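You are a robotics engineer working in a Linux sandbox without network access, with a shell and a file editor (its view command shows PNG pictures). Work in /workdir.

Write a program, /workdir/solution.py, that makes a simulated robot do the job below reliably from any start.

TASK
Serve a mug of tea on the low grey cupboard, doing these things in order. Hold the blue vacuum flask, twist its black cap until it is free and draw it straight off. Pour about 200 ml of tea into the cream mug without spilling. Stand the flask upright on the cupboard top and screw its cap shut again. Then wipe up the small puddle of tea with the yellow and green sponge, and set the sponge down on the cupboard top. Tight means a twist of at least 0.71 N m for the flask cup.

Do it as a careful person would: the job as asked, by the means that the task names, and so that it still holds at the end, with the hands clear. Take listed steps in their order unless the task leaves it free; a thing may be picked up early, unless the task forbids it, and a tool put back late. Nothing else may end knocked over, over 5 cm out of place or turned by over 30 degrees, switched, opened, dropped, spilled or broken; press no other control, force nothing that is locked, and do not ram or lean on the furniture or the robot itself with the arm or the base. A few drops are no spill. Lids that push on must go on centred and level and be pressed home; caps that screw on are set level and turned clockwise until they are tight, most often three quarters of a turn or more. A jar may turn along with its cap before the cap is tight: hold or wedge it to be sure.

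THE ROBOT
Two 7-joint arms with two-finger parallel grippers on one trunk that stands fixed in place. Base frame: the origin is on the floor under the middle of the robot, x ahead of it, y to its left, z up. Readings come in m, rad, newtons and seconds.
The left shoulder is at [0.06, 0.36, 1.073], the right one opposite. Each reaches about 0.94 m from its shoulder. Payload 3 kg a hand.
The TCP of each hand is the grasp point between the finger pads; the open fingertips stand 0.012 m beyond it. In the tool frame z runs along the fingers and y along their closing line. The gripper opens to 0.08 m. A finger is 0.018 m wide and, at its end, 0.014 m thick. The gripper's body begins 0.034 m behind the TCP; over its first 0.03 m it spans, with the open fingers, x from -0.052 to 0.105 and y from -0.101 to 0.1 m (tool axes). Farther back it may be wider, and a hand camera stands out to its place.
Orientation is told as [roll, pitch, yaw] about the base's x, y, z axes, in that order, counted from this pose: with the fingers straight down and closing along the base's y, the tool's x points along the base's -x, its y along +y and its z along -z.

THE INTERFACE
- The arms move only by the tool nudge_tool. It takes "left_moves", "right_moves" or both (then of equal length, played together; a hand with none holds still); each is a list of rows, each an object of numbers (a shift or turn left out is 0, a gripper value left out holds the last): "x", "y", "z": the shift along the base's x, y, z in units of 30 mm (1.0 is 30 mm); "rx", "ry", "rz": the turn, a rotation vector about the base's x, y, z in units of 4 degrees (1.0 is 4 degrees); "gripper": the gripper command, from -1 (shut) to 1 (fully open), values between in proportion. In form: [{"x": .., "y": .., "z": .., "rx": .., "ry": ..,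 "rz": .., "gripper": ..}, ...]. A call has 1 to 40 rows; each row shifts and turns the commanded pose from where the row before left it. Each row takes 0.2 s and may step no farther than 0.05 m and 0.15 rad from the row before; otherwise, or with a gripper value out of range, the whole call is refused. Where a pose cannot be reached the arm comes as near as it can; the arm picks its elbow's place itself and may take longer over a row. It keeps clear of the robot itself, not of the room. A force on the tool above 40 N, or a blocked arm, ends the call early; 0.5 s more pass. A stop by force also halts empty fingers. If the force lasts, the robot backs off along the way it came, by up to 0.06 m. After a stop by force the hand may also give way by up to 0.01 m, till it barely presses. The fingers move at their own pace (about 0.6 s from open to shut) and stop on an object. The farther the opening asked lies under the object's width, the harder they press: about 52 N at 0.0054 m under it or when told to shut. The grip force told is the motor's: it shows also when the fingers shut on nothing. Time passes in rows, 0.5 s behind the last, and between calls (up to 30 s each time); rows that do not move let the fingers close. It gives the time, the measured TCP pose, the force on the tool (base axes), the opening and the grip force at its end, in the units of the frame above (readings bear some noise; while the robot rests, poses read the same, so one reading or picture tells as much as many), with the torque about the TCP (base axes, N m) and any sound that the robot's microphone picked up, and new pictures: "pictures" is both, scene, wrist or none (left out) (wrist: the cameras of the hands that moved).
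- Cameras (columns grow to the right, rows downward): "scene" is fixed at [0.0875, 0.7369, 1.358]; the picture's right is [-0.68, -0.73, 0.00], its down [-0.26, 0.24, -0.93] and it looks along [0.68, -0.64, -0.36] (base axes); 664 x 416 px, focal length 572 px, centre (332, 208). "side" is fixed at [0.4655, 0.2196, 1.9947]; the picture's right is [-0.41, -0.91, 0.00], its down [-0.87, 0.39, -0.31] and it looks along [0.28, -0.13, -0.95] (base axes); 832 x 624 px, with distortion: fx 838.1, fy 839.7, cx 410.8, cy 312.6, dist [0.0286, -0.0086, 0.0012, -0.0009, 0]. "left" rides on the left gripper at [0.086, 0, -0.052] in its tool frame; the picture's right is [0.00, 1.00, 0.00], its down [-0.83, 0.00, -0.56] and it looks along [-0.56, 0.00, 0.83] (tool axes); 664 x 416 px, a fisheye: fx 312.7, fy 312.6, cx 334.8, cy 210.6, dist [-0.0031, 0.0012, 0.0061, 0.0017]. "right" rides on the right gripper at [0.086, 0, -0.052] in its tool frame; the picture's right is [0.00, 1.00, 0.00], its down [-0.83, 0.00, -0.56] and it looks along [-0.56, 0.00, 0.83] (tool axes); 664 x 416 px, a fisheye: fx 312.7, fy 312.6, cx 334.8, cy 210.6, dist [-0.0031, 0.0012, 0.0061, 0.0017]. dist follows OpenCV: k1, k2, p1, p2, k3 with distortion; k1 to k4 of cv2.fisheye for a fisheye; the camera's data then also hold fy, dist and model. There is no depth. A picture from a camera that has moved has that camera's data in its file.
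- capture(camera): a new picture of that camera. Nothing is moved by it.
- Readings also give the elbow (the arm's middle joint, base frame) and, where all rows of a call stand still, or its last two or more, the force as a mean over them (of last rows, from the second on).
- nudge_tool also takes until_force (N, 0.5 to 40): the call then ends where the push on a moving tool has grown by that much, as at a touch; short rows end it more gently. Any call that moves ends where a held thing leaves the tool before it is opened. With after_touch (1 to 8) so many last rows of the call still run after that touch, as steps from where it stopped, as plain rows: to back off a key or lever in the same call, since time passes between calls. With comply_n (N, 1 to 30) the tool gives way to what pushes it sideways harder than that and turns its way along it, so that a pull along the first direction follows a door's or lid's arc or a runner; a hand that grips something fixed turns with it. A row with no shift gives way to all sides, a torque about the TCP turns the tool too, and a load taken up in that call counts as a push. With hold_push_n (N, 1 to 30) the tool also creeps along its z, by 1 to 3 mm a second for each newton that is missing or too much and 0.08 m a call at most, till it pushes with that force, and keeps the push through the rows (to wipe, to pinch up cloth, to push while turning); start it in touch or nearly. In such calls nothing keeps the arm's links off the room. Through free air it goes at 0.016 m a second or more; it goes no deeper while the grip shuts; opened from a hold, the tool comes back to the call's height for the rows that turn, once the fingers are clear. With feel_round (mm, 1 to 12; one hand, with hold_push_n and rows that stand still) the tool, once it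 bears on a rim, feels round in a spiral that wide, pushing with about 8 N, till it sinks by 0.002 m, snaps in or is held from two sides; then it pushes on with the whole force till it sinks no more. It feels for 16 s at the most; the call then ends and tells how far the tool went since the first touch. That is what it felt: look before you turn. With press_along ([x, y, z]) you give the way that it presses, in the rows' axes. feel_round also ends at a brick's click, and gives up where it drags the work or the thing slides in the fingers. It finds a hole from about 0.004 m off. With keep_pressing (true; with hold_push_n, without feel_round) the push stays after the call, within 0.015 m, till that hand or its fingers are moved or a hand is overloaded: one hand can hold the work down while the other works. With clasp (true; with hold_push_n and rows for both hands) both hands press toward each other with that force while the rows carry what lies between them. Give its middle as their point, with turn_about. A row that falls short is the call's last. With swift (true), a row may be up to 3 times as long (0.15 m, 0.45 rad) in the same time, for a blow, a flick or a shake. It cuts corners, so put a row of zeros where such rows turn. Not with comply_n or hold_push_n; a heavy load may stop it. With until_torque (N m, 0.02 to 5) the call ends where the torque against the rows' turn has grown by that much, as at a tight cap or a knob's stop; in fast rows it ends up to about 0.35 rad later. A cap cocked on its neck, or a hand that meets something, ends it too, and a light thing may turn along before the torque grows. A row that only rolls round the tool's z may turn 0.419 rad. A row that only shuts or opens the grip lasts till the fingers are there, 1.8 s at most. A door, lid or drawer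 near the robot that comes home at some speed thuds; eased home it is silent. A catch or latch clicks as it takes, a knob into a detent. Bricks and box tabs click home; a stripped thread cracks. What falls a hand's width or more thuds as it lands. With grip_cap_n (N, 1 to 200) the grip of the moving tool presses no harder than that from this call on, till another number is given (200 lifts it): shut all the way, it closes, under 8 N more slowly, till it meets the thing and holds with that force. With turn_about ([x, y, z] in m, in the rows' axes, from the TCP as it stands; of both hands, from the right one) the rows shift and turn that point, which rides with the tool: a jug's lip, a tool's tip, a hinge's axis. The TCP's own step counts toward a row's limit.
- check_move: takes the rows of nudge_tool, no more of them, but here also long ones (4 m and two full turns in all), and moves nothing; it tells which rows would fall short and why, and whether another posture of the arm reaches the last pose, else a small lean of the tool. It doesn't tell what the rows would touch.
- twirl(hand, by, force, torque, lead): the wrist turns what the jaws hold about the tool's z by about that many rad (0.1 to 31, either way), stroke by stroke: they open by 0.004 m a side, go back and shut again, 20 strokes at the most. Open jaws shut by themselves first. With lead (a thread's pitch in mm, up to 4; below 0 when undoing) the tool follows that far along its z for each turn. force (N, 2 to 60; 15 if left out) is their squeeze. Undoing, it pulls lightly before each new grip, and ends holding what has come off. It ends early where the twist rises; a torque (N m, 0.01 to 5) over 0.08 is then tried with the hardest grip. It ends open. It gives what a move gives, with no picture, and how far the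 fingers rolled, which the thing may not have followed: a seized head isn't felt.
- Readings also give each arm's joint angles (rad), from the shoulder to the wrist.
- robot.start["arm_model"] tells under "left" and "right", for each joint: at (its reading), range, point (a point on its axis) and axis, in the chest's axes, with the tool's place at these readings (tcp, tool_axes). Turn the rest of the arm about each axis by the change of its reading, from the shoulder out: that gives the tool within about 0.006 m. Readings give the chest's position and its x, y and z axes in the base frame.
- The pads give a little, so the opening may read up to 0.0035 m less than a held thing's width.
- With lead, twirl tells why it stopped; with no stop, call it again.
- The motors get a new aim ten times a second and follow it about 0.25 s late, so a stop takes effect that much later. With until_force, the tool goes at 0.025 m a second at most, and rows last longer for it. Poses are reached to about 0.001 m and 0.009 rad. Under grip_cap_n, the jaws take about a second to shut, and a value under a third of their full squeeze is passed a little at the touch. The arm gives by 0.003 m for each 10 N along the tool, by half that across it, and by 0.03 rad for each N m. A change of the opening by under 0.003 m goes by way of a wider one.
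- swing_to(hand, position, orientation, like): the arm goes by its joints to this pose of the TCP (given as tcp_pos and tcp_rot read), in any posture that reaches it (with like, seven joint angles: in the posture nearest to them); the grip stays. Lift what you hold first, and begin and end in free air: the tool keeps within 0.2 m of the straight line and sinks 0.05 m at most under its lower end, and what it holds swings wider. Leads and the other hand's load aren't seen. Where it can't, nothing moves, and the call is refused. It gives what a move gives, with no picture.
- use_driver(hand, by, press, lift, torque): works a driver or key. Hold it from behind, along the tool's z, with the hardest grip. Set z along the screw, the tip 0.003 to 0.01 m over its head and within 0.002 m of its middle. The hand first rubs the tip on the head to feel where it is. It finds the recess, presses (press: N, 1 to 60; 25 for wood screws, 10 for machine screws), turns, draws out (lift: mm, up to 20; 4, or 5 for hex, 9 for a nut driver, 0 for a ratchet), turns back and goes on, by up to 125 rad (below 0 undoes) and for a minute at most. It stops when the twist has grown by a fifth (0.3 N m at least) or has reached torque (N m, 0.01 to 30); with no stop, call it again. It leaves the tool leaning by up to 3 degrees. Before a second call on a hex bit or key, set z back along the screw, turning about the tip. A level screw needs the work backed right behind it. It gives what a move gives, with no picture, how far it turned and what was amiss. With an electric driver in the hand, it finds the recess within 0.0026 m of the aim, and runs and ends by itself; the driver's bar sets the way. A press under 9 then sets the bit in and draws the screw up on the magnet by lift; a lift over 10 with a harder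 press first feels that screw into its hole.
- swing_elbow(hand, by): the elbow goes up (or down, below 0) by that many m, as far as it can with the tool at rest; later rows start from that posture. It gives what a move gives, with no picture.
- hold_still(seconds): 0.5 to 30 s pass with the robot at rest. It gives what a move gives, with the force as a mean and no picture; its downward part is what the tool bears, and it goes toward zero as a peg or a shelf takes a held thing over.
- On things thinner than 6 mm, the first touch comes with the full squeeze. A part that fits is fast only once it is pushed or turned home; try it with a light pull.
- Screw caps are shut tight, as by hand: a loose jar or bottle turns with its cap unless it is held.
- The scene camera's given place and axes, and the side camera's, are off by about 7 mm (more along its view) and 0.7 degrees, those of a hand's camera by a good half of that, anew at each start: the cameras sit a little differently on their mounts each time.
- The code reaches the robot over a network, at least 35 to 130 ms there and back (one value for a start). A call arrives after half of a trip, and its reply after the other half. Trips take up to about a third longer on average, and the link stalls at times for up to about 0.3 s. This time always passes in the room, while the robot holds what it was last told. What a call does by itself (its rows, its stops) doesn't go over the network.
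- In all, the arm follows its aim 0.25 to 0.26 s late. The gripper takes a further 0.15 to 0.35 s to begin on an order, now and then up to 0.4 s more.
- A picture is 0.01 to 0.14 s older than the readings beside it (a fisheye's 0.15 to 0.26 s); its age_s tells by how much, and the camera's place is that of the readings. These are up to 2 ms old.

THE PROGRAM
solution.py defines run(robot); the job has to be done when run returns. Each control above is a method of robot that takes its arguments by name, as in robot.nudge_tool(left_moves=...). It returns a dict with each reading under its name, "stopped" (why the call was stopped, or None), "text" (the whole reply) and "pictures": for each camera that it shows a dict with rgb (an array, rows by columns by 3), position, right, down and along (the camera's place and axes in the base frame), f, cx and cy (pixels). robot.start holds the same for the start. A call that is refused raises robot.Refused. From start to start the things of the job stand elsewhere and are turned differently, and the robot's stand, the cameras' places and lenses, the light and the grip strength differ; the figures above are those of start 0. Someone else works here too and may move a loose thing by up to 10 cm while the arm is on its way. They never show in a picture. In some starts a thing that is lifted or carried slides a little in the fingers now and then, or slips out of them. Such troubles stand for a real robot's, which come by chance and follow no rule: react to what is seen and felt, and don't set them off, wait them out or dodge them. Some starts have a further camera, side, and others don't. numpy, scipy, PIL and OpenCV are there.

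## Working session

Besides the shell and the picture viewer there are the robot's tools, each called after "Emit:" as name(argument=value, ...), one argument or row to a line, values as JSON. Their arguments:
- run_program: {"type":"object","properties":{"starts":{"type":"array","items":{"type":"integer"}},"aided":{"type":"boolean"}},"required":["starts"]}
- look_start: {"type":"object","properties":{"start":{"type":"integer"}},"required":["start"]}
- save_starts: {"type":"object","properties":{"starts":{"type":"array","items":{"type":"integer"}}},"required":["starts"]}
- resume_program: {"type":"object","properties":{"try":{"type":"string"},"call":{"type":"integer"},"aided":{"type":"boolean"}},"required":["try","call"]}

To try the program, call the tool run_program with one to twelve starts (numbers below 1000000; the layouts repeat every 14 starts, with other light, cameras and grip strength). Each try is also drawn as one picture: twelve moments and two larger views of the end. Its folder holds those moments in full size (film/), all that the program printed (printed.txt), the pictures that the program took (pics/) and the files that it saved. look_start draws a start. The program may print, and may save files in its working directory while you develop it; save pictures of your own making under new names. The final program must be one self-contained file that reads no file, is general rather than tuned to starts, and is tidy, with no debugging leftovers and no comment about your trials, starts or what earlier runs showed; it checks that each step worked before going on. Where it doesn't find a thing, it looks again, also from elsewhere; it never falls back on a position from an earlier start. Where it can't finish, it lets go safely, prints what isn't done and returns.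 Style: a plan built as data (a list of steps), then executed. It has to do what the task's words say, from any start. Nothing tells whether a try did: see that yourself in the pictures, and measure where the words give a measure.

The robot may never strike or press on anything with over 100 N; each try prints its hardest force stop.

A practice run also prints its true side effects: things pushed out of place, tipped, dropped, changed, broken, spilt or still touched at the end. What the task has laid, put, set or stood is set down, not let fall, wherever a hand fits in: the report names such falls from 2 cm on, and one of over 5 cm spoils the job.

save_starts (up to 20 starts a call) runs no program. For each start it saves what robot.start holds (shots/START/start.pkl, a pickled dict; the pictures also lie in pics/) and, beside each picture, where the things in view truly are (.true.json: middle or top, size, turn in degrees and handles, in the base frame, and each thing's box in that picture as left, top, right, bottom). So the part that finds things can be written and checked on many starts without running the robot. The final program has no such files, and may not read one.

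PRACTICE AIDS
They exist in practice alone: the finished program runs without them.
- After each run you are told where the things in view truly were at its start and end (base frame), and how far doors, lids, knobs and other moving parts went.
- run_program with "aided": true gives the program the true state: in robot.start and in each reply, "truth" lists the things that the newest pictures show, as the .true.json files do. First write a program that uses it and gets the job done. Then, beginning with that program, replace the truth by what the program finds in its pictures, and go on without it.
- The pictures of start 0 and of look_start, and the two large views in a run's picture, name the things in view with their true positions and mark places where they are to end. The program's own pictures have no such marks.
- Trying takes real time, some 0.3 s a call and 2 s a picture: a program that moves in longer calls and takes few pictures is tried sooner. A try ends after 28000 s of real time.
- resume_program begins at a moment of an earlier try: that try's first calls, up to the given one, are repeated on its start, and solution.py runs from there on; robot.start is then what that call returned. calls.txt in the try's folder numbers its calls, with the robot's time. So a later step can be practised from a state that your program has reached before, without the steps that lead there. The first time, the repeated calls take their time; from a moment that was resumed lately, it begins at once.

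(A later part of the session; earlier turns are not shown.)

```bash
cd /workdir; cat src/a_geom.py
```

```text
"""Serve a mug of tea: open the flask, pour, shut the flask again, wipe up the puddle.

One hand holds the flask from the side and pours; the other works the cap from above and
watches the pour. Things are found in the hand cameras, moves are planned on a model of the
arms, and the tea is weighed at the wrist. The job itself is the list PLAN at the end.
"""
import itertools
import warnings
from dataclasses import dataclass, field, replace

import cv2
import numpy as np
from scipy import ndimage, optimize
from scipy.spatial.transform import Rotation

# Sizes of the things, in m; heights count from the surface they stand on.
FLASK_R, NECK_R = 0.0375, 0.028
FOOT_TOP, SHOULDER, MOUTH, CAP_RIM, CAP_TOP = 0.012, 0.195, 0.253, 0.199, 0.265
MUG_R, MUG_H, HANDLE_REACH = 0.039, 0.095, 0.077
SPONGE_SIZE = np.array([0.09, 0.06, 0.032])
TOP_SIZE = np.array([0.40, 0.80])

# Where the hands take hold.
FLASK_GRIP, CAP_GRIP, SPONGE_GRIP = 0.165, 0.243, 0.021
PALM_GAP = 0.003    # the flask's axis lies this far beyond the TCP when it touches the palm
CAP_LIFT = 0.078    # draws the cap clear of the neck
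BACK_OFF = 0.065    # an open hand is clear of a thing this far behind its grasp

UP = np.array([0.0, 0.0, 1.0])
FINGERS_DOWN = np.diag([-1.0, 1.0, -1.0])
HANDS = ("right", "left")
OTHER = {"right": "left", "left": "right"}


# ---------------------------------------------------------------- geometry

def norm(v):
    return np.linalg.norm(v, axis=-1)


def unit(v):
    v = np.asarray(v, float)
    return v / np.maximum(norm(v), 1e-12)[..., None]


def wrap(angle, period=2 * np.pi):
    return (angle + period / 2) % period - period / 2


def heading(azimuth):
    """The level unit vector(s) of this azimuth."""
    return np.stack([np.cos(azimuth), np.sin(azimuth), np.zeros(np.shape(azimuth))], -1)


def azimuth_of(v):
    return np.arctan2(v[..., 1], v[..., 0])


def turn(rotvec):
    rotvec = np.asarray(rotvec, float)
    return Rotation.from_rotvec(rotvec.reshape(-1, 3)).as_matrix().reshape(rotvec.shape + (3,))


def turn_between(start, end):
    """The rotation vector(s) that take the axes start to the axes end."""
    step = end @ np.swapaxes(start, -1, -2)
    return Rotation.from_matrix(step.reshape(-1, 3, 3)).as_rotvec().reshape(step.shape[:-1])


def apply(axes, v):
    return (axes @ np.asarray(v, float)[..., None])[..., 0]


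def side_axes(azimuth, roll=0.0):
    """A level hand that points along azimuth with its camera underneath, then rolled."""
    z = heading(azimuth)
    x = np.broadcast_to(-UP, z.shape)
    return turn(z * np.asarray(roll)[..., None]) @ np.stack([x, np.cross(z, x), z], -1)


def top_axes(azimuth, lean=0.0):
    """A hand from above whose camera looks along azimuth and whose fingers lean that way."""
    yaw = turn(np.multiply.outer(azimuth, UP))
    return yaw @ turn(np.multiply.outer(lean, [0.0, -1.0, 0.0])) @ FINGERS_DOWN


def grid(*values):
    """Every combination of the values, as one flat array for each."""
    return [g.ravel() for g in np.meshgrid(*values, indexing="ij")]


def ring(radius, count):
    return radius * heading(np.arange(count) * 2 * np.pi / count)


# ---------------------------------------------------------------- the robot's body
# Bodies are sets of balls, each a row of x, y, z and radius.

def hand_balls(opening):
    balls = [(0, y, -0.054, 0.021) for y in np.linspace(-0.081, 0.081, 7)]
    balls += [(0, y, -0.083, 0.029) for y in np.linspace(-0.075, 0.075, 5)]
    balls += [(0.089, 0, -0.057, 0.023), (0.055, 0, -0.08, 0.014), (-0.036, 0, -0.063, 0.025)]
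    balls += [(0, 0, -0.13, 0.046), (0, 0, -0.17, 0.048), (0, 0, -0.207, 0.05), (0, 0, -0.24, 0.05)]
    for side in (-1, 1):
        finger = side * opening / 2
        balls += [(0, finger + side * 0.007, 0.003, 0.01), (0, finger + side * 0.013, -0.013, 0.012),
                  (0, finger + side * 0.016, -0.028, 0.012), (0, side * 0.06, -0.125, 0.03),
                  (0.01, side * 0.093, -0.043, 0.009), (-0.01, side * 0.093, -0.043, 0.009)]
    return np.array(balls)


def placed(balls, pos, axes):
    """Balls given in a frame, at one or many poses of that frame."""
    centres = balls[:, :3] @ np.swapaxes(axes, -1, -2) + np.asarray(pos)[..., None, :]
    radii = np.broadcast_to(balls[:, 3:], centres.shape[:-1] + (1,))
    return np.concatenate([centres, radii], -1)


def gap_between(balls, others):
    """For each set of balls, its distance to the one set others (at most 0.1 m)."""
    flat, others = balls.reshape(-1, 4), others.reshape(-1, 4)
    beyond = np.maximum(flat[:, :3].min(0) - others[:, :3], others[:, :3] - flat[:, :3].max(0))
    gap = np.full(len(flat), 0.1)
    for other in others[beyond.max(1) < 0.22]:
        offset = flat[:, :3] - other[:3]
        gap = np.minimum(gap, np.sqrt(np.einsum("ij,ij->i", offset, offset)) - flat[:, 3] - other[3])
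    return gap.reshape(balls.shape[:-1]).min(-1)


OPEN_HAND = hand_balls(0.08)
CAP_HAND = np.vstack([hand_balls(0.074), [(0, 0, 0.015, 0.048)]])
SPONGE_HAND = np.vstack([hand_balls(0.05), [(x, 0, -0.008, 0.02) for x in (-0.035, 0.035)]])


@dataclass
class Hold:
    """How the flask sits in the hand: its foot and its axis, in tool axes."""
    foot: np.ndarray = field(default_factory=lambda: np.array([FLASK_GRIP, 0.0, PALM_GAP]))
    axis: np.ndarray = field(default_factory=lambda: np.array([-1.0, 0.0, 0.0]))

    def tool_axes(self, azimuth, tilt=0.0):
        """The tool's axes that give the flask this tilt, sideways to the hand's azimuth."""
        return side_axes(azimuth, tilt) @ turn(np.cross(self.axis, [-1.0, 0.0, 0.0]))

    def standing(self, foot, azimuth):
        axes = self.tool_axes(azimuth)
        return foot - apply(axes, self.foot), axes

    def lip(self, side):
        """The point of the mouth that the tea runs over when the hand rolls to this side."""
        outward = unit(np.cross([0.0, 0.0, side], self.axis))
        return self.foot + MOUTH * self.axis + NECK_R * outward

    def balls(self):
        """The hand with the flask, less the flask's foot, which may rest on the cupboard."""
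        flask = [(0, 0, z, FLASK_R) for z in np.linspace(0.052, 0.16, 5)]
        flask += [(0, 0, 0.2, NECK_R), (0, 0, 0.225, NECK_R)]
        for z, radius in ((0.024, FLASK_R), (SHOULDER - 0.008, FLASK_R), (MOUTH - 0.008, NECK_R)):
            flask += [(x, y, z, 0.009) for x, y, _ in ring(radius - 0.008, 8)]
        across = unit(np.cross([0.0, 0.0, 1.0], self.axis))
        frame = np.stack([across, np.cross(self.axis, across), self.axis], 1)
        return np.vstack([hand_balls(0.074), placed(np.array(flask), self.foot, frame)])


class Arm:
    """Kinematics of one arm, for whole batches of postures at once."""

    SEEDS = np.array([(j1, 0.6, 0.2 - j1, 1.7, j5, 1.1, j7) for j1 in (-0.4, 0.2, 0.9)
                      for j5 in (-2.0, 0.0, 2.0) for j7 in (-2.3, 0.7)])
    HOME = np.array([0.0, -0.35, 0.0, 1.9, 0.0, 1.59, 0.0])
    LINK_RADII = np.array([0.056, 0.058, 0.045, 0.05, 0.06, 0.06, 0.065, 0.065, 0.065, 0.065, 0.07])

    def __init__(self, model, chest):
        self.rest = np.array(model["at"])
        self.low, self.high = np.array(model["range"]).T
        self.points = np.array(model["point"]) + chest
        self.directions = unit(model["axis"])
        self.tcp = np.array(model["tcp"]) + chest
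        self.tool = Rotation.from_matrix(np.array(model["tool_axes"]).T).as_matrix()
        self.shoulder = self.points[0]
        self.skews = [np.cross(np.eye(3), d) for d in self.directions]

    def frames(self, q):
        """The TCP, the tool's axes, and a point and a direction for each joint."""
        change = np.asarray(q) - self.rest
        rot, shift, points, directions = np.eye(3), np.zeros(change.shape[:-1] + (3,)), [], []
        for i, skew in enumerate(self.skews):
            angle = change[..., i, None, None]
            points.append(rot @ self.points[i] + shift)
            rot = rot @ (np.eye(3) + np.sin(angle) * skew + (1 - np.cos(angle)) * (skew @ skew))
            directions.append(rot @ self.directions[i])
            shift = points[-1] - rot @ self.points[i]
        return rot @ self.tcp + shift, rot @ self.tool, np.stack(points, -2), np.stack(directions, -2)

    def solve(self, q, pos, axes, steps):
        """The postures near q that reach these poses, and whether they do."""
        low, high = self.low + 0.08, self.high - 0.08
        low[3] = 0.58
        for step in range(steps + 1):
            now, now_axes, points, directions = self.frames(q)
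            spin = np.cross(now_axes, axes, axisa=-2, axisb=-2).sum(-2)
            cosine = ((now_axes * axes).sum((-1, -2)) - 1) / 2
            angle = np.arctan2(norm(spin) / 2, cosine)
            error = np.concatenate([pos - now, 0.3 * angle[..., None] * unit(spin)], -1)
            if step == steps:
                return q, norm(error) < 0.0015
            jac = np.concatenate([np.cross(directions, now[..., None, :] - points), 0.3 * directions], -1)
            gram = np.swapaxes(jac, -1, -2) @ jac + 1e-4 * np.eye(6)
            change = (jac @ np.linalg.solve(gram, error[..., None]))[..., 0]
            change *= np.minimum(1, 0.4 / (np.abs(change).max(-1, keepdims=True) + 1e-9))
            q = np.clip(q + change, low, high)

    def postures(self, pos, axes):
        """Elbow-up postures for a batch of poses: for each, its pose's index and its joints."""
        index, seed = grid(np.arange(len(pos)), np.arange(len(self.SEEDS)))
        q, reached = self.solve(self.SEEDS[seed], pos[index], axes[index], 30)
        good = reached & (self.frames(q)[2][:, 3, 2] > self.shoulder[2] - 0.03) & (np.abs(q[:, 0]) < 1.5)
        index, q = index[good], q[good]
        _, first = np.unique(np.c_[index, np.round(q / 0.5)], axis=0, return_index=True)
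        return index[first], q[first]

    def trace(self, q, pos, axes):
        """Follow paths (step, path, ...) from the postures q: the joints, and which paths work."""
        q, joints, good = np.broadcast_to(q, pos.shape[1:-1] + (7,)), [], True
        for step_pos, step_axes in zip(pos, axes):
            new, reached = self.solve(q, step_pos, step_axes, 3)
            good = good & reached & (np.abs(new - q).max(-1) < 0.6)
            joints.append(new)
            q = new
        return np.array(joints), good

    def strain(self, q):
        """A cost that grows near the joints' limits and near full stretch."""
        margin = np.minimum(q - self.low, self.high - q)
        margin[..., 3] = np.minimum(q[..., 3] - 0.45, margin[..., 3])
        return np.exp(-margin / 0.25).sum(-1) + 0.05 * q[..., 2] ** 2

    def balls(self, q, hand):
        pos, axes, points, directions = self.frames(q)
        shoulder, upper, elbow, wrist = (points[..., i, :] for i in (0, 2, 3, 4))
        back = directions[..., 4, :]
        back = back * np.sign((back * (elbow - wrist)).sum(-1, keepdims=True))
        bulge, hinge = directions[..., 5, :], directions[..., 3, :]
        links = np.stack([wrist, wrist + 0.072 * bulge, wrist + 0.085 * bulge + 0.08 * back,
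                          wrist + 0.05 * bulge + 0.16 * back, wrist + 0.23 * back, wrist + 0.31 * back,
                          elbow + 0.055 * hinge, elbow - 0.055 * hinge, 0.7 * upper + 0.3 * shoulder,
                          0.4 * upper + 0.6 * shoulder, shoulder], -2)
        radii = np.broadcast_to(self.LINK_RADII[:, None], links.shape[:-1] + (1,))
        return np.concatenate([placed(hand, pos, axes), np.concatenate([links, radii], -1)], -2)


# ---------------------------------------------------------------- the room

@dataclass
class Scene:
    """Where things are. Points lie on the cupboard top; a thing that is in a hand is None."""
    top: np.ndarray = None
    top_yaw: float = 0.0
    flask: np.ndarray = None
    mug: np.ndarray = None
    handle: float = 0.0
    sponge: np.ndarray = None
    sponge_yaw: float = 0.0
    puddle: np.ndarray = None

    def on_top(self, points):
        """The points in the cupboard top's own axes, x toward the wall."""
        return (points - self.top) @ turn(self.top_yaw * UP)

    def inside(self, points):
        """How far the points lie inside the edges of the top."""
        return (TOP_SIZE / 2 - np.abs(self.on_top(points)[..., :2])).min(-1)

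    def posts(self):
        """The things as upright cylinders: foot, radius, height."""
        posts = [(self.mug, MUG_R, MUG_H)]
        posts += [(self.mug + r * heading(self.handle), 0.01, MUG_H - 0.008) for r in (0.052, HANDLE_REACH - 0.009)]
        if self.flask is not None:
            posts.append((self.flask, FLASK_R, CAP_TOP))
        if self.sponge is not None:
            posts.append((self.sponge, 0.054, 0.045))
        return posts

    def clearance(self, balls, top=True):
        """For each set of balls, its distance to the things, the wall and (if asked) the cupboard."""
        def solid(sideways, above):
            outside = np.hypot(np.maximum(sideways, 0), np.maximum(above, 0))
            return outside + np.minimum(np.maximum(sideways, above), 0)

        local = self.on_top(balls[..., :3])
        distance = TOP_SIZE[0] / 2 - local[..., 0]
        if top:
            edge = np.maximum(-local[..., 0] - TOP_SIZE[0] / 2 - 0.025, np.abs(local[..., 1]) - TOP_SIZE[1] / 2)
            distance = np.minimum(distance, solid(edge, local[..., 2]))
        for foot, radius, height in self.posts():
            sideways = np.hypot(balls[..., 0] - foot[0], balls[..., 1] - foot[1]) - radius
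            distance = np.minimum(distance, solid(sideways, local[..., 2] - height))
        return (distance - balls[..., 3]).min(-1)
```

```bash
cd /workdir; cat src/b_plan.py
```

```text
# ---------------------------------------------------------------- planning
# Each planner lays out many candidate paths, follows them all on the arm's model and keeps the cheapest.

AZIMUTHS = np.radians(np.arange(-165, 181, 15.0))
TILTS = np.radians(np.r_[0:80:8.0, 80:101:4.0])
LOW_CARRY, HIGH_CARRY = 0.018, MUG_H + 0.025
MIN_GAP = 0.007


@dataclass
class Path:
    """Tool poses with the joints expected at each."""
    pos: np.ndarray
    axes: np.ndarray
    joints: np.ndarray
    cost: float

    def __getitem__(self, part):
        return Path(self.pos[part], self.axes[part], self.joints[part], self.cost)


def rate(arm, scene, hand, q, pos, axes, extra=0.0, top=True):
    """Follow the candidate paths; return the feasible ones as (index, Path), cheapest first."""
    axes = np.broadcast_to(axes, pos.shape + (3,))
    joints, good = arm.trace(q, pos, axes)
    index = np.flatnonzero(good)
    if not len(index):
        return []
    gap = scene.clearance(arm.balls(joints[:, index], hand), top).min(0)
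    cost = arm.strain(joints[:, index]).max(0) + 3 * np.exp(-np.maximum(gap, 0) / 0.008)
    cost = cost + np.broadcast_to(extra, good.shape)[index]
    return [(index[k], Path(pos[:, index[k]], axes[:, index[k]], joints[:, index[k]], cost[k]))
            for k in np.argsort(cost) if gap[k] > MIN_GAP]


def best_of_each(options, keys):
    """Of the options that share a key, only the first."""
    seen = {}
    for index, path in options:
        seen.setdefault(keys[index], path)
    return list(seen.items())


def flask_grasps(arm, scene):
    """Side grasps as (azimuth, path); the path leads from the grasp straight back."""
    pos, axes = Hold().standing(scene.flask, AZIMUTHS)
    index, q = arm.postures(pos, axes)
    back = np.linspace(0, BACK_OFF, 4)[:, None, None] * heading(AZIMUTHS[index])
    options = rate(arm, replace(scene, flask=None), OPEN_HAND, q, pos[index] - back, axes[index])
    return best_of_each(options, AZIMUTHS[index])


def cap_grasps(arm, scene, foot):
    """Grasps of the cap from above; each path leads from the grasp straight up."""
    azimuth = azimuth_of(foot - arm.shoulder)
    pos = foot + np.multiply.outer(CAP_GRIP + np.linspace(0, CAP_LIFT, 4), UP)
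    axes = top_axes(azimuth)
    _, q = arm.postures(pos[:1], axes[None])
    q = q[np.abs(q[:, 4]) < 1.0]
    paths = np.broadcast_to(pos[:, None], (len(pos), len(q), 3))
    return [path for _, path in rate(arm, replace(scene, flask=None), OPEN_HAND, q, paths, axes)]


def carries(arm, scene, hold, q, start, start_azimuth, end, end_azimuth, extra=0.0):
    """Ways to carry the flask upright from foot to foot, for a batch of such jobs: (job, path)."""
    count = max(np.size(start_azimuth), np.size(end_azimuth))
    job, way = grid(np.arange(count), np.arange(4))
    lift = np.array([LOW_CARRY, LOW_CARRY, LOW_CARRY, HIGH_CARRY])[way]
    bulge = np.array([0.0, 0.11, -0.11, 0.0])[way]
    start, end = (np.broadcast_to(p, (count, 3))[job] for p in (start, end))
    first, last = (np.broadcast_to(a, count)[job] for a in (start_azimuth, end_azimuth))
    along = np.r_[0, 0, 0, np.linspace(0, 1, 13), 1, 1, 1][:, None]
    raised = np.r_[0, 0.33, 0.67, np.ones(13), 0.67, 0.33, 0][:, None]
    feet = start + along[..., None] * (end - start)
    feet += (bulge * np.sin(np.pi * along))[..., None] * unit(np.cross(UP, end - start))
    feet[..., 2] += raised * (scene.top[2] + lift - feet[..., 2])
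    overhang = np.maximum(0, FLASK_R - scene.inside(feet).min(0))
    extra = np.broadcast_to(extra, count)[job] + np.array([0, 0.15, 0.15, 0.7])[way] + 6 * overhang
    pos, axes = hold.standing(feet, first + along * wrap(last - first))
    q = np.broadcast_to(q, (count, 7))[job]
    options = rate(arm, replace(scene, flask=None), hold.balls(), q, pos, axes, extra)
    return best_of_each(options, job)


def tilt_poses(scene, hold, azimuth, side):
    """Poses that tip the flask through TILTS with its lip as low over the mug as is safe."""
    axes = hold.tool_axes(np.full(len(TILTS), azimuth), side * TILTS)
    toward = side * np.cross(heading(azimuth), UP)
    short = np.interp(TILTS, np.radians([0, 48]), [0.075, 0.012])
    pos = scene.mug - np.outer(short, toward) - apply(axes, hold.lip(side))
    heights = np.arange(MUG_H + 0.015, MOUTH + HIGH_CARRY + 0.01, 0.005)
    trial = pos[:, None] + np.outer(heights, UP)
    gap = replace(scene, flask=None).clearance(placed(hold.balls(), trial, axes[:, None]))
    foot = trial[..., 2] + apply(axes, hold.foot)[:, 2:] - FLASK_R * np.sin(TILTS)[:, None]
    blocked = (gap < 0.012) | (foot < scene.top[2] + LOW_CARRY)
    height = np.where(blocked, heights + 0.005, heights[0]).max(1)
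    height = np.maximum(height, np.r_[height[0], height[:-1] - 0.045])
    height = np.maximum.accumulate(height[::-1])[::-1]
    return pos + np.outer(height, UP), axes, np.interp(np.radians(80), TILTS, height) - MUG_H


@dataclass
class Pour:
    azimuth: float
    side: int
    tilt: Path
    carry: Path = None


def tilts(arm, scene, hold):
    """The ways in which this arm can tip the flask over the mug, cheapest first."""
    radial = azimuth_of(scene.mug - arm.shoulder)
    azimuth, side = grid(AZIMUTHS[np.abs(wrap(AZIMUTHS - radial)) < 1.9], [-1, 1])
    pos, axes, drop = (np.array(a) for a in zip(*(tilt_poses(scene, hold, *way) for way in zip(azimuth, side))))
    index, q = arm.postures(pos[:, 0], axes[:, 0])
    options = rate(arm, replace(scene, flask=None), hold.balls(), q, pos[index].swapaxes(0, 1),
                   axes[index].swapaxes(0, 1), 20 * drop[index])
    return [(Pour(azimuth[i], side[i], path), 20 * drop[i]) for i, path in best_of_each(options, index)]


def plan_pour(arm, scene, hold, q, ways):
    """The cheapest carry and tilt from the posture q, or None."""
    if not ways:
        return None
    pos, axes = arm.frames(q)[:2]
    ends = np.array([way.tilt.pos[0] + way.tilt.axes[0] @ hold.foot for way, _ in ways])
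    options = carries(arm, scene, hold, q, pos + axes @ hold.foot, azimuth_of(axes[:, 2]),
                      ends, np.array([way.azimuth for way, _ in ways]))
    if not options:
        return None
    paths = [ways[job][0].tilt for job, _ in options]
    tipped = rate(arm, replace(scene, flask=None), hold.balls(), np.array([c.joints[-1] for _, c in options]),
                  np.stack([p.pos for p in paths], 1), np.stack([p.axes for p in paths], 1),
                  np.array([carry.cost + ways[job][1] for job, carry in options]))
    if not tipped:
        return None
    job, carry = options[tipped[0][0]]
    return replace(ways[job][0], tilt=tipped[0][1], carry=carry)


def work_spots(scene, arms, holder):
    """Places for the flask where the other hand can reach its cap, as (cost, foot), cheapest first."""
    x, y = grid(np.arange(-0.15, 0.151, 0.025), np.arange(-0.35, 0.351, 0.025))
    spots = np.vstack([scene.flask, scene.top + np.c_[x, y, 0 * x] @ turn(-scene.top_yaw * UP)])
    room = np.min([norm((spots - foot)[:, :2]) - radius - FLASK_R
                   for foot, radius, _ in replace(scene, flask=None).posts()], 0)
    wet = norm(spots - scene.puddle.mean(0))
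    stretch = norm((spots - arms[OTHER[holder]].shoulder)[:, :2])
    moved = norm(spots - scene.flask)
    cost = (2 * moved + 0.3 * (moved > 0) + 25 * np.maximum(0, 0.19 - wet) + 15 * np.maximum(0, 0.06 - room)
            + 15 * np.maximum(0, 0.16 - norm(spots - scene.sponge)) + 10 * np.maximum(0, stretch - 0.72))
    good = (stretch < 0.755) & (wet > 0.125) & ((room > 0.025) | (moved == 0))
    return [(cost[i], spots[i]) for i in np.argsort(cost) if good[i]]


@dataclass
class Station:
    """Which hand holds the flask, how it takes it and where it stands it to be opened."""
    holder: str
    grasp: Path
    spot: np.ndarray
    azimuth: float
    cost: float


def station_at(scene, arms, holder, spot, grasps, ways):
    arm, capper, hold = arms[holder], arms[OTHER[holder]], Hold()
    cap = cap_grasps(capper, scene, spot)
    if not cap:
        return None
    twirling = np.vstack([capper.balls(cap[0].joints[0], OPEN_HAND)[-15:],
                          [(*(spot + p + 0.305 * UP), 0.03) for p in ring(0.085, 12)]])
    if np.array_equal(spot, scene.flask):
        options = [(grasp, azimuth, grasp.joints[0], grasp.cost) for azimuth, grasp in grasps]
    else:
        radial = azimuth_of(spot - arm.shoulder)
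        which, last = grid(np.arange(len(grasps)), AZIMUTHS[np.abs(wrap(AZIMUTHS - radial)) < 1.5])
        first = np.array([grasps[i][0] for i in which])
        near = np.abs(wrap(last - first)) < 1.1
        which, first, last = which[near], first[near], last[near]
        paths = carries(arm, scene, hold, np.array([grasps[i][1].joints[0] for i in which]), scene.flask, first,
                        spot, last, np.array([grasps[i][1].cost for i in which]))
        options = [(grasps[which[job]][1], last[job], path.joints[-1], path.cost) for job, path in paths]
    tried = 0
    for grasp, azimuth, q, cost in options:
        pos, axes = hold.standing(spot, azimuth)
        leave = pos - np.linspace(0, BACK_OFF, 4)[:, None, None] * heading(azimuth)
        if gap_between(arm.balls(q, OPEN_HAND), twirling) < 0.02 or not rate(
                arm, replace(scene, flask=None), OPEN_HAND, q, leave, axes):
            continue
        pour = plan_pour(arm, scene, hold, q, ways) if ways else None
        if pour or not ways:
            return Station(holder, grasp, spot, azimuth, cost + (pour.tilt.cost if pour else 0))
        tried += 1
        if tried == 2:
            break
    return None


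def plan_station(scene, arms, pouring=True):
    """The cheapest way to hold and open the flask (and to pour from that same hold), or None."""
    found = []
    for holder in HANDS:
        grasps = flask_grasps(arms[holder], scene)[:5]
        ways = tilts(arms[holder], scene, Hold())[:8] if grasps and pouring else None
        if not grasps or ways == []:
            continue
        tried, successes = [], 0
        for cost, spot in work_spots(scene, arms, holder):
            if any(norm(spot - other) < 0.045 for other in tried):
                continue
            tried.append(spot)
            station = station_at(scene, arms, holder, spot, grasps, ways)
            if station:
                wiping = plan_sponge(replace(scene, flask=spot), arms)
                found.append(replace(station, cost=station.cost + cost + (wiping[0] if wiping else 20)))
                successes += wiping is not None
            if successes == 2 or len(tried) == 14:
                break
    return min(found, key=lambda station: station.cost, default=None)


def sponge_grasps(arm, scene):
    """Grasps across the sponge, leaning where it lies far off; each path leads from the grasp back."""
    facing, skew, lean, shift = grid([0, np.pi], np.radians([-15, 0, 15]), np.radians(np.arange(-48, 25, 12)),
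                                     [-0.015, 0, 0.015])
    outward = np.cos(scene.sponge_yaw + facing - azimuth_of(scene.sponge - arm.shoulder))
    useful = (lean * outward >= 0) & (shift * outward <= 0) & ((lean != 0) | (skew == 0))
    facing, skew, lean, shift = (a[useful] for a in (facing, skew, lean, shift))
    pos = scene.sponge + SPONGE_GRIP * UP + shift[:, None] * heading(scene.sponge_yaw + facing)
    axes = top_axes(scene.sponge_yaw + facing + skew, lean)
    index, q = arm.postures(pos, axes)
    back = np.linspace(0, 0.085, 4)[:, None, None] * unit(axes[index][..., 2] - 0.6 * UP)
    extra = (np.abs(lean) + 2 * np.abs(skew) + 25 * np.abs(shift))[index]
    raised = replace(scene, sponge=None)
    options = rate(arm, raised, OPEN_HAND, q, pos[index] - back, axes[index], extra, top=False)
    options = [(i, path) for i, path in options if raised.clearance(arm.balls(path.joints[0], OPEN_HAND)) > 0.003]
    return [path for _, path in best_of_each(options, index)]


def wipe_strokes(puddle, yaw):
    """Points for the sponge's middle: lanes across the whole puddle, each there and back."""
    along, across = heading(yaw), heading(yaw + np.pi / 2)
    middle = puddle.mean(0)
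    u, v = (puddle - middle) @ along, (puddle - middle) @ across
    spare = max(0.004, (np.ptp(u) + 0.03 - SPONGE_SIZE[0]) / 2)
    length = max(0.03, np.ptp(v) / 2 + 0.004)
    middle = middle + (u.max() + u.min()) / 2 * along + (v.max() + v.min()) / 2 * across
    corners = [(lane * spare, end * length) for lane in (-1, 0, 1) for end in (-1, 1, -1)]
    return np.array([middle + a * along + b * across for a, b in corners])


def plan_wipe(arm, scene, q, pos, axes):
    """Take the sponge from the grasp (pos, axes) to the puddle and over it: (carry, strokes), or None."""
    offset, now = pos - scene.sponge, arm.frames(q)[0]
    spin, way = grid(np.radians(np.arange(-120, 121, 15.0)), np.arange(4))
    strokes = np.stack([wipe_strokes(scene.puddle, scene.sponge_yaw + s) for s in spin], 1)
    strokes = strokes + apply(turn(np.outer(spin, UP)), offset)
    along = np.r_[0, 0, np.linspace(0, 1, 13), 1, 1][:, None]
    raised = np.r_[0, 0.5, np.ones(13), 0.5, 0][:, None]
    carry = now + along[..., None] * (strokes[0] - now)
    bulge = np.array([0.0, 0.1, -0.1, 0.0])[way] * np.sin(np.pi * along)
    carry += bulge[..., None] * unit(np.cross(UP, strokes[0] - now))
    carry[..., 2] += raised * (pos[2] + np.array([0.018, 0.018, 0.018, 0.11])[way] - carry[..., 2])
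    spun = np.vstack([along * spin, np.broadcast_to(spin, strokes.shape[:2])])
    extra = 0.15 * np.abs(spin) + np.array([0, 0.15, 0.15, 0.5])[way]
    options = rate(arm, replace(scene, sponge=None), SPONGE_HAND, q, np.vstack([carry, strokes]),
                   turn(spun[..., None] * UP) @ axes, extra, top=False)
    for _, path in options:
        if scene.clearance(arm.balls(path.joints, SPONGE_HAND)[:, -11:]).min() > 0.01:
            return path[:len(carry)], path[len(carry) - 1:]
    return None


def plan_sponge(scene, arms):
    """The cost, the hand and the grasp with which the puddle is best wiped, or None."""
    grasps = sorted(((path, hand) for hand in HANDS for path in sponge_grasps(arms[hand], scene)[:4]),
                    key=lambda option: option[0].cost)
    found = []
    for grasp, hand in grasps:
        wipe = plan_wipe(arms[hand], scene, grasp.joints[0], grasp.pos[0], grasp.axes[0])
        if wipe:
            found.append((grasp.cost + wipe[0].cost, hand, grasp))
        if len(found) == 2:
            break
    return min(found, key=lambda option: option[0], default=None)


CAMERA_AT = np.array([0.086, 0.0, -0.052])


def viewpoints(arm, scene, hand, q_now, target, others, slope=1.05, sights=()):
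    """Postures, best first, from which the hand's camera has a free view of the target.

    slope is the wished angle of the view below the level; sights are more points to be seen.
    """
    radial = azimuth_of(target - arm.shoulder)
    azimuth, down, distance = grid(radial + np.radians([-70, -35, 0, 35, 70]),
                                   slope + np.array([-0.35, 0, 0.3]), [0.26, 0.36, 0.48])
    eye = target - distance[:, None] * (np.cos(down)[:, None] * heading(azimuth) - np.outer(np.sin(down), UP))
    axes = top_axes(azimuth, np.pi / 2 - down - 0.26)
    seeds = np.tile([0.0, 0.1, 0.0, 1.7, 0.0, 1.2, 0.0], (len(eye), 1))
    q, good = arm.solve(seeds, eye - axes @ CAMERA_AT, axes, 25)
    balls = arm.balls(q, hand)
    good &= (scene.clearance(balls) > 0.035) & (gap_between(balls, others) > 0.05)
    cost = 5 * distance + 1.5 * np.abs(down - slope) + arm.strain(q) + 0.1 * np.abs(q - q_now).sum(1)
    blockers = others if scene.flask is None else np.vstack(
        [others, [(*(scene.flask + z * UP), FLASK_R) for z in np.linspace(0.03, 0.24, 6)]])
    for point in (target, *sights):
        share = np.linspace(0.25, 1, 16)[:, None, None]
        line = np.concatenate([point + share * (eye - point), 0.03 * (1 - share) * np.ones((len(eye), 1))], -1)
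        cost += 3 * (gap_between(line.swapaxes(0, 1), blockers) < 0)
    return [q[i] for i in np.argsort(cost) if good[i]]


def route(arm, scene, hand, start, goal, others):
    """Postures to pass through, moving the joints evenly, from start to goal; None if there is no way."""
    def gap(q):
        balls = arm.balls(q, hand)
        return np.minimum(scene.clearance(balls), gap_between(balls, others) - 0.01)

    start_gap, goal_gap = gap(start), gap(goal)

    def free(a, b):
        q = a + np.linspace(0, 1, 30)[:, None, None] * (b - a)
        need = np.minimum(start_gap + 0.03 * norm(q - start), goal_gap + 0.03 * norm(q - goal)) - 0.003
        return (gap(q) >= np.minimum(need, 0.03)).all(0)

    if free(start[None], goal[None])[0]:
        return [goal]
    nodes = [start, goal, arm.HOME]
    for q in (start, goal):
        pos, axes = arm.frames(q)[:2]
        inward = unit((arm.shoulder - pos) * [1, 1, 0])
        up, back, near = (a[1:, None] for a in grid([0, 0.1, 0.24], [0, 0.08], [0, 0.14]))
        away, reached = arm.solve(np.tile(q, (len(up), 1)), pos + up * UP - back * axes[:, 2] + near * inward, axes, 12)
        nodes += [*away[reached], np.r_[arm.HOME[:4], q[4:]]]
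    nodes = np.array(nodes)
    i, j = np.triu_indices(len(nodes), 1)
    length = np.full((len(nodes), len(nodes)), np.inf)
    length[i, j] = length[j, i] = np.where(free(nodes[i], nodes[j]), 0.3 + norm(nodes[i] - nodes[j]), np.inf)
    to_goal = np.where(np.arange(len(nodes)) == 1, 0.0, np.inf)
    for _ in range(5):
        to_goal = np.minimum(to_goal, (length + to_goal).min(1))
    if np.isinf(to_goal[0]):
        return None
    way = [0]
    while way[-1] != 1:
        way.append(np.argmin(length[way[-1]] + to_goal))
    return list(nodes[way[1:]])
```

```bash
cd /workdir; cat src/c_vision.py
```

```text
# ---------------------------------------------------------------- seeing
# A thing is found by laying the outline of its known shape over a map of its colour.

PAD_OUTLINE = np.array([(4.2, 42.4, 12.3), (4.2, 54.1, 12.1), (4.2, 54.1, -3.7), (-13.8, 52.7, -5.0),
                        (-13.8, 43.8, -4.5), (-13.8, 43.7, 1.1), (-4.8, 40.0, 7.5)]) / 1000
SPONGE_GREEN = 0.007  # the thickness of its green layer


def ramp(values, low, high):
    return np.clip((values - low) / (high - low), 0, 1)


@dataclass
class Lens:
    """What is learnt about a camera: how far off its given place it sits, and how it shows the grey top."""
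    shift: np.ndarray = field(default_factory=lambda: np.zeros(3))
    grey: np.ndarray = None


class View:
    """A picture of a hand's fisheye camera."""

    def __init__(self, picture, lens):
        self.lens = lens
        self.axes = np.stack([picture[name] for name in ("right", "down", "along")], 1)
        self.given_place = np.array(picture["position"])
        self.focal = np.array([picture["f"], picture["fy"]])
        self.centre = np.array([picture["cx"], picture["cy"]])
        self.bend = np.r_[np.array(picture["dist"])[::-1], 1.0]
        self.logs = np.log(cv2.GaussianBlur(picture["rgb"].astype(np.float32), (0, 0), 0.8) + 8)
        if lens.grey is None:
            lens.grey = np.median(self.logs, (0, 1))

    @property
    def eye(self):
        return self.given_place + self.axes @ self.lens.shift

    def colour(self, name):
        """A map, from 0 to 1, of how well each pixel matches the colour."""
        red, green, blue = np.moveaxis(self.logs - self.lens.grey, -1, 0)
        warm = red - blue
        if name == "blue":
            return 0.6 * ramp(-warm, 0.03, 0.2) + 0.4 * ramp(-warm, 0.2, 0.6)
        if name == "green":
            return ramp(green - np.maximum(red, blue), 0.06, 0.28)
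        if name == "dark":
            return ramp(-green, -0.1, 0.55)
        if name == "grey":
            return 1 - ramp(warm, 0.0, 0.075)
        if name == "cream":
            return ramp(warm, 0.03, 0.16) * ramp(-warm, -0.5, -0.36) * ramp(green, -0.6, -0.35)
        if name == "tea":
            return ramp(warm, 0.1, 0.22) * ramp(-green, -0.1, 0.05) * ramp(green, -1.0, -0.8)
        return green

    def pixels(self, points):
        local = (points - self.eye) @ self.axes
        off_axis = np.hypot(local[..., 0], local[..., 1]) + 1e-9
        angle = np.arctan2(off_axis, local[..., 2])
        bent = angle * np.polyval(self.bend, np.minimum(angle, 1.3) ** 2)
        return self.centre + self.focal * local[..., :2] * (bent / off_axis)[..., None]

    def holds(self, pixels):
        size = np.array(self.logs.shape[1::-1])
        return ((pixels > 2) & (pixels < size - 3)).all(-1) & (norm((pixels - self.centre) / self.focal) < 1.02)

    @staticmethod
    def sample(image, pixels):
        flat = pixels.reshape(-1, 2)
        return ndimage.map_coordinates(image, flat.T[::-1], order=1, mode="nearest").reshape(pixels.shape[:-1])

    def at(self, image, points):
        """The image's values at these points; 0 where they are out of view."""
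        pixels = self.pixels(points)
        return self.sample(image, pixels) * self.holds(pixels)

    def contrast(self, image, points, outward):
        """For each point of an outline, by how much the image is higher inside than outside."""
        pixels = self.pixels(points)
        step = unit(self.pixels(points + 1e-4 * outward) - pixels)
        rise = sum(weight * (self.sample(image, pixels - reach * step) - self.sample(image, pixels + reach * step))
                   for reach, weight in ((1, 0.7), (3, 0.3), (8, 0.15)))
        return rise * self.holds(pixels)

    def hidden(self, points, posts, margin=0.004):
        """Which points lie behind or in front of one of the upright cylinders."""
        hidden = np.zeros(points.shape[:-1], bool)
        for foot, radius, height in posts:
            for z in foot[2] + np.linspace(0, height, 2 + int(height / 0.012)):
                share = (z - self.eye[2]) / (points[..., 2:] - self.eye[2])
                hidden |= norm((self.eye + share * (points - self.eye) - foot)[..., :2]) < radius + margin
        return hidden


def climb(score, start, spread, rounds=9):
    """The parameters near start that score best, and that score; score takes a batch of them."""
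    random = np.random.default_rng(0)
    best, spread = np.array(start, float), np.array(spread, float)
    for _ in range(rounds):
        trials = best + spread * np.r_[np.zeros((1, len(best))), random.normal(size=(99, len(best)))]
        elite = trials[np.argsort(-score(trials))[:12]]
        best, spread = elite[:4].mean(0), np.maximum(1.2 * elite.std(0), 0.45 * spread)
    return best, score(best[None])[0]


def best_of(score, trials):
    return trials[np.argmax(np.concatenate([score(part) for part in np.array_split(trials, len(trials) // 2000 + 1)]))]


def polygon_outline(eye, corners, count):
    """Points along the edges of convex polygons, with the way out of them as the eye sees it."""
    edge = np.roll(corners, -1, -2) - corners
    outward = unit(np.cross(edge, corners - eye))
    outward *= np.sign((outward * (corners - corners.mean(-2, keepdims=True))).sum(-1, keepdims=True))
    points = corners[..., None, :] + np.linspace(0.12, 0.88, count)[:, None] * edge[..., None, :]
    return points, np.broadcast_to(outward[..., None, :], points.shape)


def cylinder_outline(eye, foot, axis, radius, low, high, open_top=False):
    """The sides and the near edges of the ends (the far one of an open top) of a batch of cylinders."""
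    foot, axis = (a[:, None] for a in np.broadcast_arrays(foot, axis))
    radial = eye - foot - ((eye - foot) * axis).sum(-1, keepdims=True) * axis
    toward, across = unit(radial), unit(np.cross(axis, radial))
    tangent = np.arccos(np.minimum(radius / norm(radial), 0.99))
    span, rise = np.linspace(-0.85, 0.85, 12), np.linspace(0.05, 0.95, 12)
    top = np.pi + (np.pi - tangent) * span if open_top else tangent * span
    angle = np.hstack([np.repeat(tangent, 12, 1), np.repeat(-tangent, 12, 1), tangent * span, top])[..., None]
    height = low + (high - low) * np.r_[rise, rise, np.zeros(12), np.ones(12)][:, None]
    end = np.repeat([0, 0, -1, 1], 12)[:, None]
    normal = np.cos(angle) * toward + np.sin(angle) * across
    return foot + height * axis + radius * normal, np.where(end == 0, normal, end * axis)


def rectangle(middle, yaw, size):
    """The corners of a batch of level rectangles."""
    corners = np.array([(1, 1, 0), (-1, 1, 0), (-1, -1, 0), (1, -1, 0)]) * np.r_[size[:2], 0] / 2
    return middle[:, None] + corners @ turn(np.multiply.outer(-yaw, UP))


def spots_on(scene, step, margin=0.0):
    """A grid of points over the cupboard top."""
    x, y = np.meshgrid(*(np.arange(-half + margin, half - margin, step) for half in TOP_SIZE / 2), indexing="ij")
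    return scene.top + np.stack([x, y, 0 * x], -1) @ turn(-scene.top_yaw * UP)


def lifted(flat, height):
    return np.c_[flat[:, :2], np.full(len(flat), height)]


def calibrate(view, pos, axes):
    """Learn the camera's true place from the pads of its open hand; tells whether they were found."""
    pads, dark = pos + np.stack([PAD_OUTLINE, PAD_OUTLINE * [1, -1, 1]]) @ axes.T, view.colour("dark")

    def score(shift):
        corners = pads - (shift @ view.axes.T)[:, None, None]
        return view.contrast(dark, *polygon_outline(view.eye, corners, 5)).mean((1, 2, 3))

    sideways, along = np.linspace(-0.012, 0.012, 15), np.linspace(-0.022, 0.022, 15)
    shift, match = climb(score, best_of(score, np.stack(grid(sideways, sideways, along), 1)), [0.001, 0.001, 0.002])
    view.lens.shift = view.lens.shift + shift * (match > 0.55)
    return match


def find_flask(views, trials, spread):
    """The foot of the standing flask, searched among the trials, and how well it matched."""
    blues = [(view, view.colour("blue")) for view in views]

    def filled(feet):
        axis = feet[:, None] + np.outer(np.linspace(0.03, 0.19, 6), UP)
        return sum(view.at(cv2.blur(blue, (21, 21)), axis).mean(1) for view, blue in blues)

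    def score(feet):
        return np.mean([view.contrast(blue, *cylinder_outline(view.eye, feet, UP, FLASK_R, FOOT_TOP, SHOULDER)).mean(1)
                        for view, blue in blues], 0)

    foot = best_of(filled, trials)
    foot = best_of(score, foot + np.stack(grid(*[np.linspace(-2, 2, 13)] * 3), 1) * spread)
    return climb(score, foot, np.array(spread) / 3)


def find_top(views, flask):
    """The middle and the yaw of the cupboard top on which the flask stands."""
    greys = [(view, view.colour("grey")) for view in views]

    def score(trials):
        corners = rectangle(lifted(trials, flask[2]), trials[:, 2], TOP_SIZE)
        return np.mean([view.contrast(grey, *polygon_outline(view.eye, corners, 14))[:, (0, 2, 3)].mean((1, 2))
                        for view, grey in greys], 0)

    trials = np.stack(grid(np.arange(-0.2, 0.2, 0.016), np.arange(-0.4, 0.4, 0.016), np.linspace(-0.3, 0.3, 7)), 1)
    (x, y, yaw), match = climb(score, best_of(score, trials + [*flask[:2], 0]), [0.01, 0.01, 0.04])
    return np.array([x, y, flask[2]]), yaw, match


def learn_grey(view, points):
    pixels = view.pixels(points)
    columns, rows = pixels[view.holds(pixels)].astype(int).T
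    if len(rows) > 20:
        view.lens.grey = np.median(view.logs[rows, columns], 0)


def find_mug(views, scene):
    maps = [(view, view.colour("cream"), view.colour("light")) for view in views]
    rim = ring(MUG_R - 0.002, 24)

    def score(trials):
        feet, total = lifted(trials, scene.top[2]), 0
        for view, cream, light in maps:
            total += view.contrast(cream, *cylinder_outline(view.eye, feet, UP, MUG_R, 0, MUG_H, True)).mean(1)
            on, inside = (view.at(light, feet[:, None] + MUG_H * UP + share * rim) for share in (1, 0.84))
            total += 0.7 * (ramp(on - inside, -0.3, 0.3).mean(1) * 2 - 1)
        return total / len(maps)

    foot, match = climb(score, best_of(score, spots_on(scene, 0.006).reshape(-1, 3)[:, :2]), [0.003, 0.003], 6)
    foot = np.r_[foot, scene.top[2]]
    azimuths = np.radians(np.arange(0, 360, 5.0))
    arc = np.linspace(-1.1, 1.1, 9)
    handle = (foot + heading(azimuths)[:, None] * (MUG_R + 0.033 * np.cos(arc))[:, None]
              + np.outer(0.05 + 0.03 * np.sin(arc), UP))
    seen = sum(((view.at(cream, handle) - 0.45) * ~view.hidden(handle, [(foot, MUG_R, MUG_H)], 0.002)).sum(1)
               for view, cream, _ in maps)
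    return foot, azimuths[np.argmax(ndimage.gaussian_filter1d(seen, 1, mode="wrap"))], match


def find_sponge(views, scene):
    greens = [(view, view.colour("green")) for view in views]
    height = scene.top[2] + SPONGE_SIZE[2]

    def filled(trials):
        points = lifted(trials, height)[:, None] + np.vstack([ring(0.012, 5), ring(0.03, 9)])
        return sum(view.at(green, points).mean(1) for view, green in greens)

    def score(trials):
        corners, total = rectangle(lifted(trials, height), trials[:, 2], SPONGE_SIZE), 0
        for view, green in greens:
            points, outward = polygon_outline(view.eye, corners, 8)
            points = points - SPONGE_GREEN * (outward[..., 2:] < 0) * UP
            total += view.contrast(green, points, outward).mean((1, 2))
        return total / len(greens)

    middle = best_of(filled, spots_on(scene, 0.008).reshape(-1, 3)[:, :2])
    near = np.linspace(-0.02, 0.02, 9)
    trials = np.stack(grid(middle[0] + near, middle[1] + near, np.radians(np.arange(0, 180, 10))), 1)
    (x, y, yaw), match = climb(score, best_of(score, trials), [0.003, 0.003, 0.08])
    return np.array([x, y, scene.top[2]]), yaw, match


def find_puddle(views, scene):
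    """Points all over the largest patch of tea on the top."""
    spots = spots_on(scene, 0.003, 0.008)
    wet = np.any([(view.at(view.colour("tea"), spots) > 0.5) & ~view.hidden(spots, scene.posts(), 0.008)
                  for view in views], 0)
    labels, count = ndimage.label(ndimage.binary_opening(wet, np.ones((2, 2))))
    return spots[labels == 1 + np.argmax(np.bincount(labels[labels > 0] - 1, minlength=1))]
```

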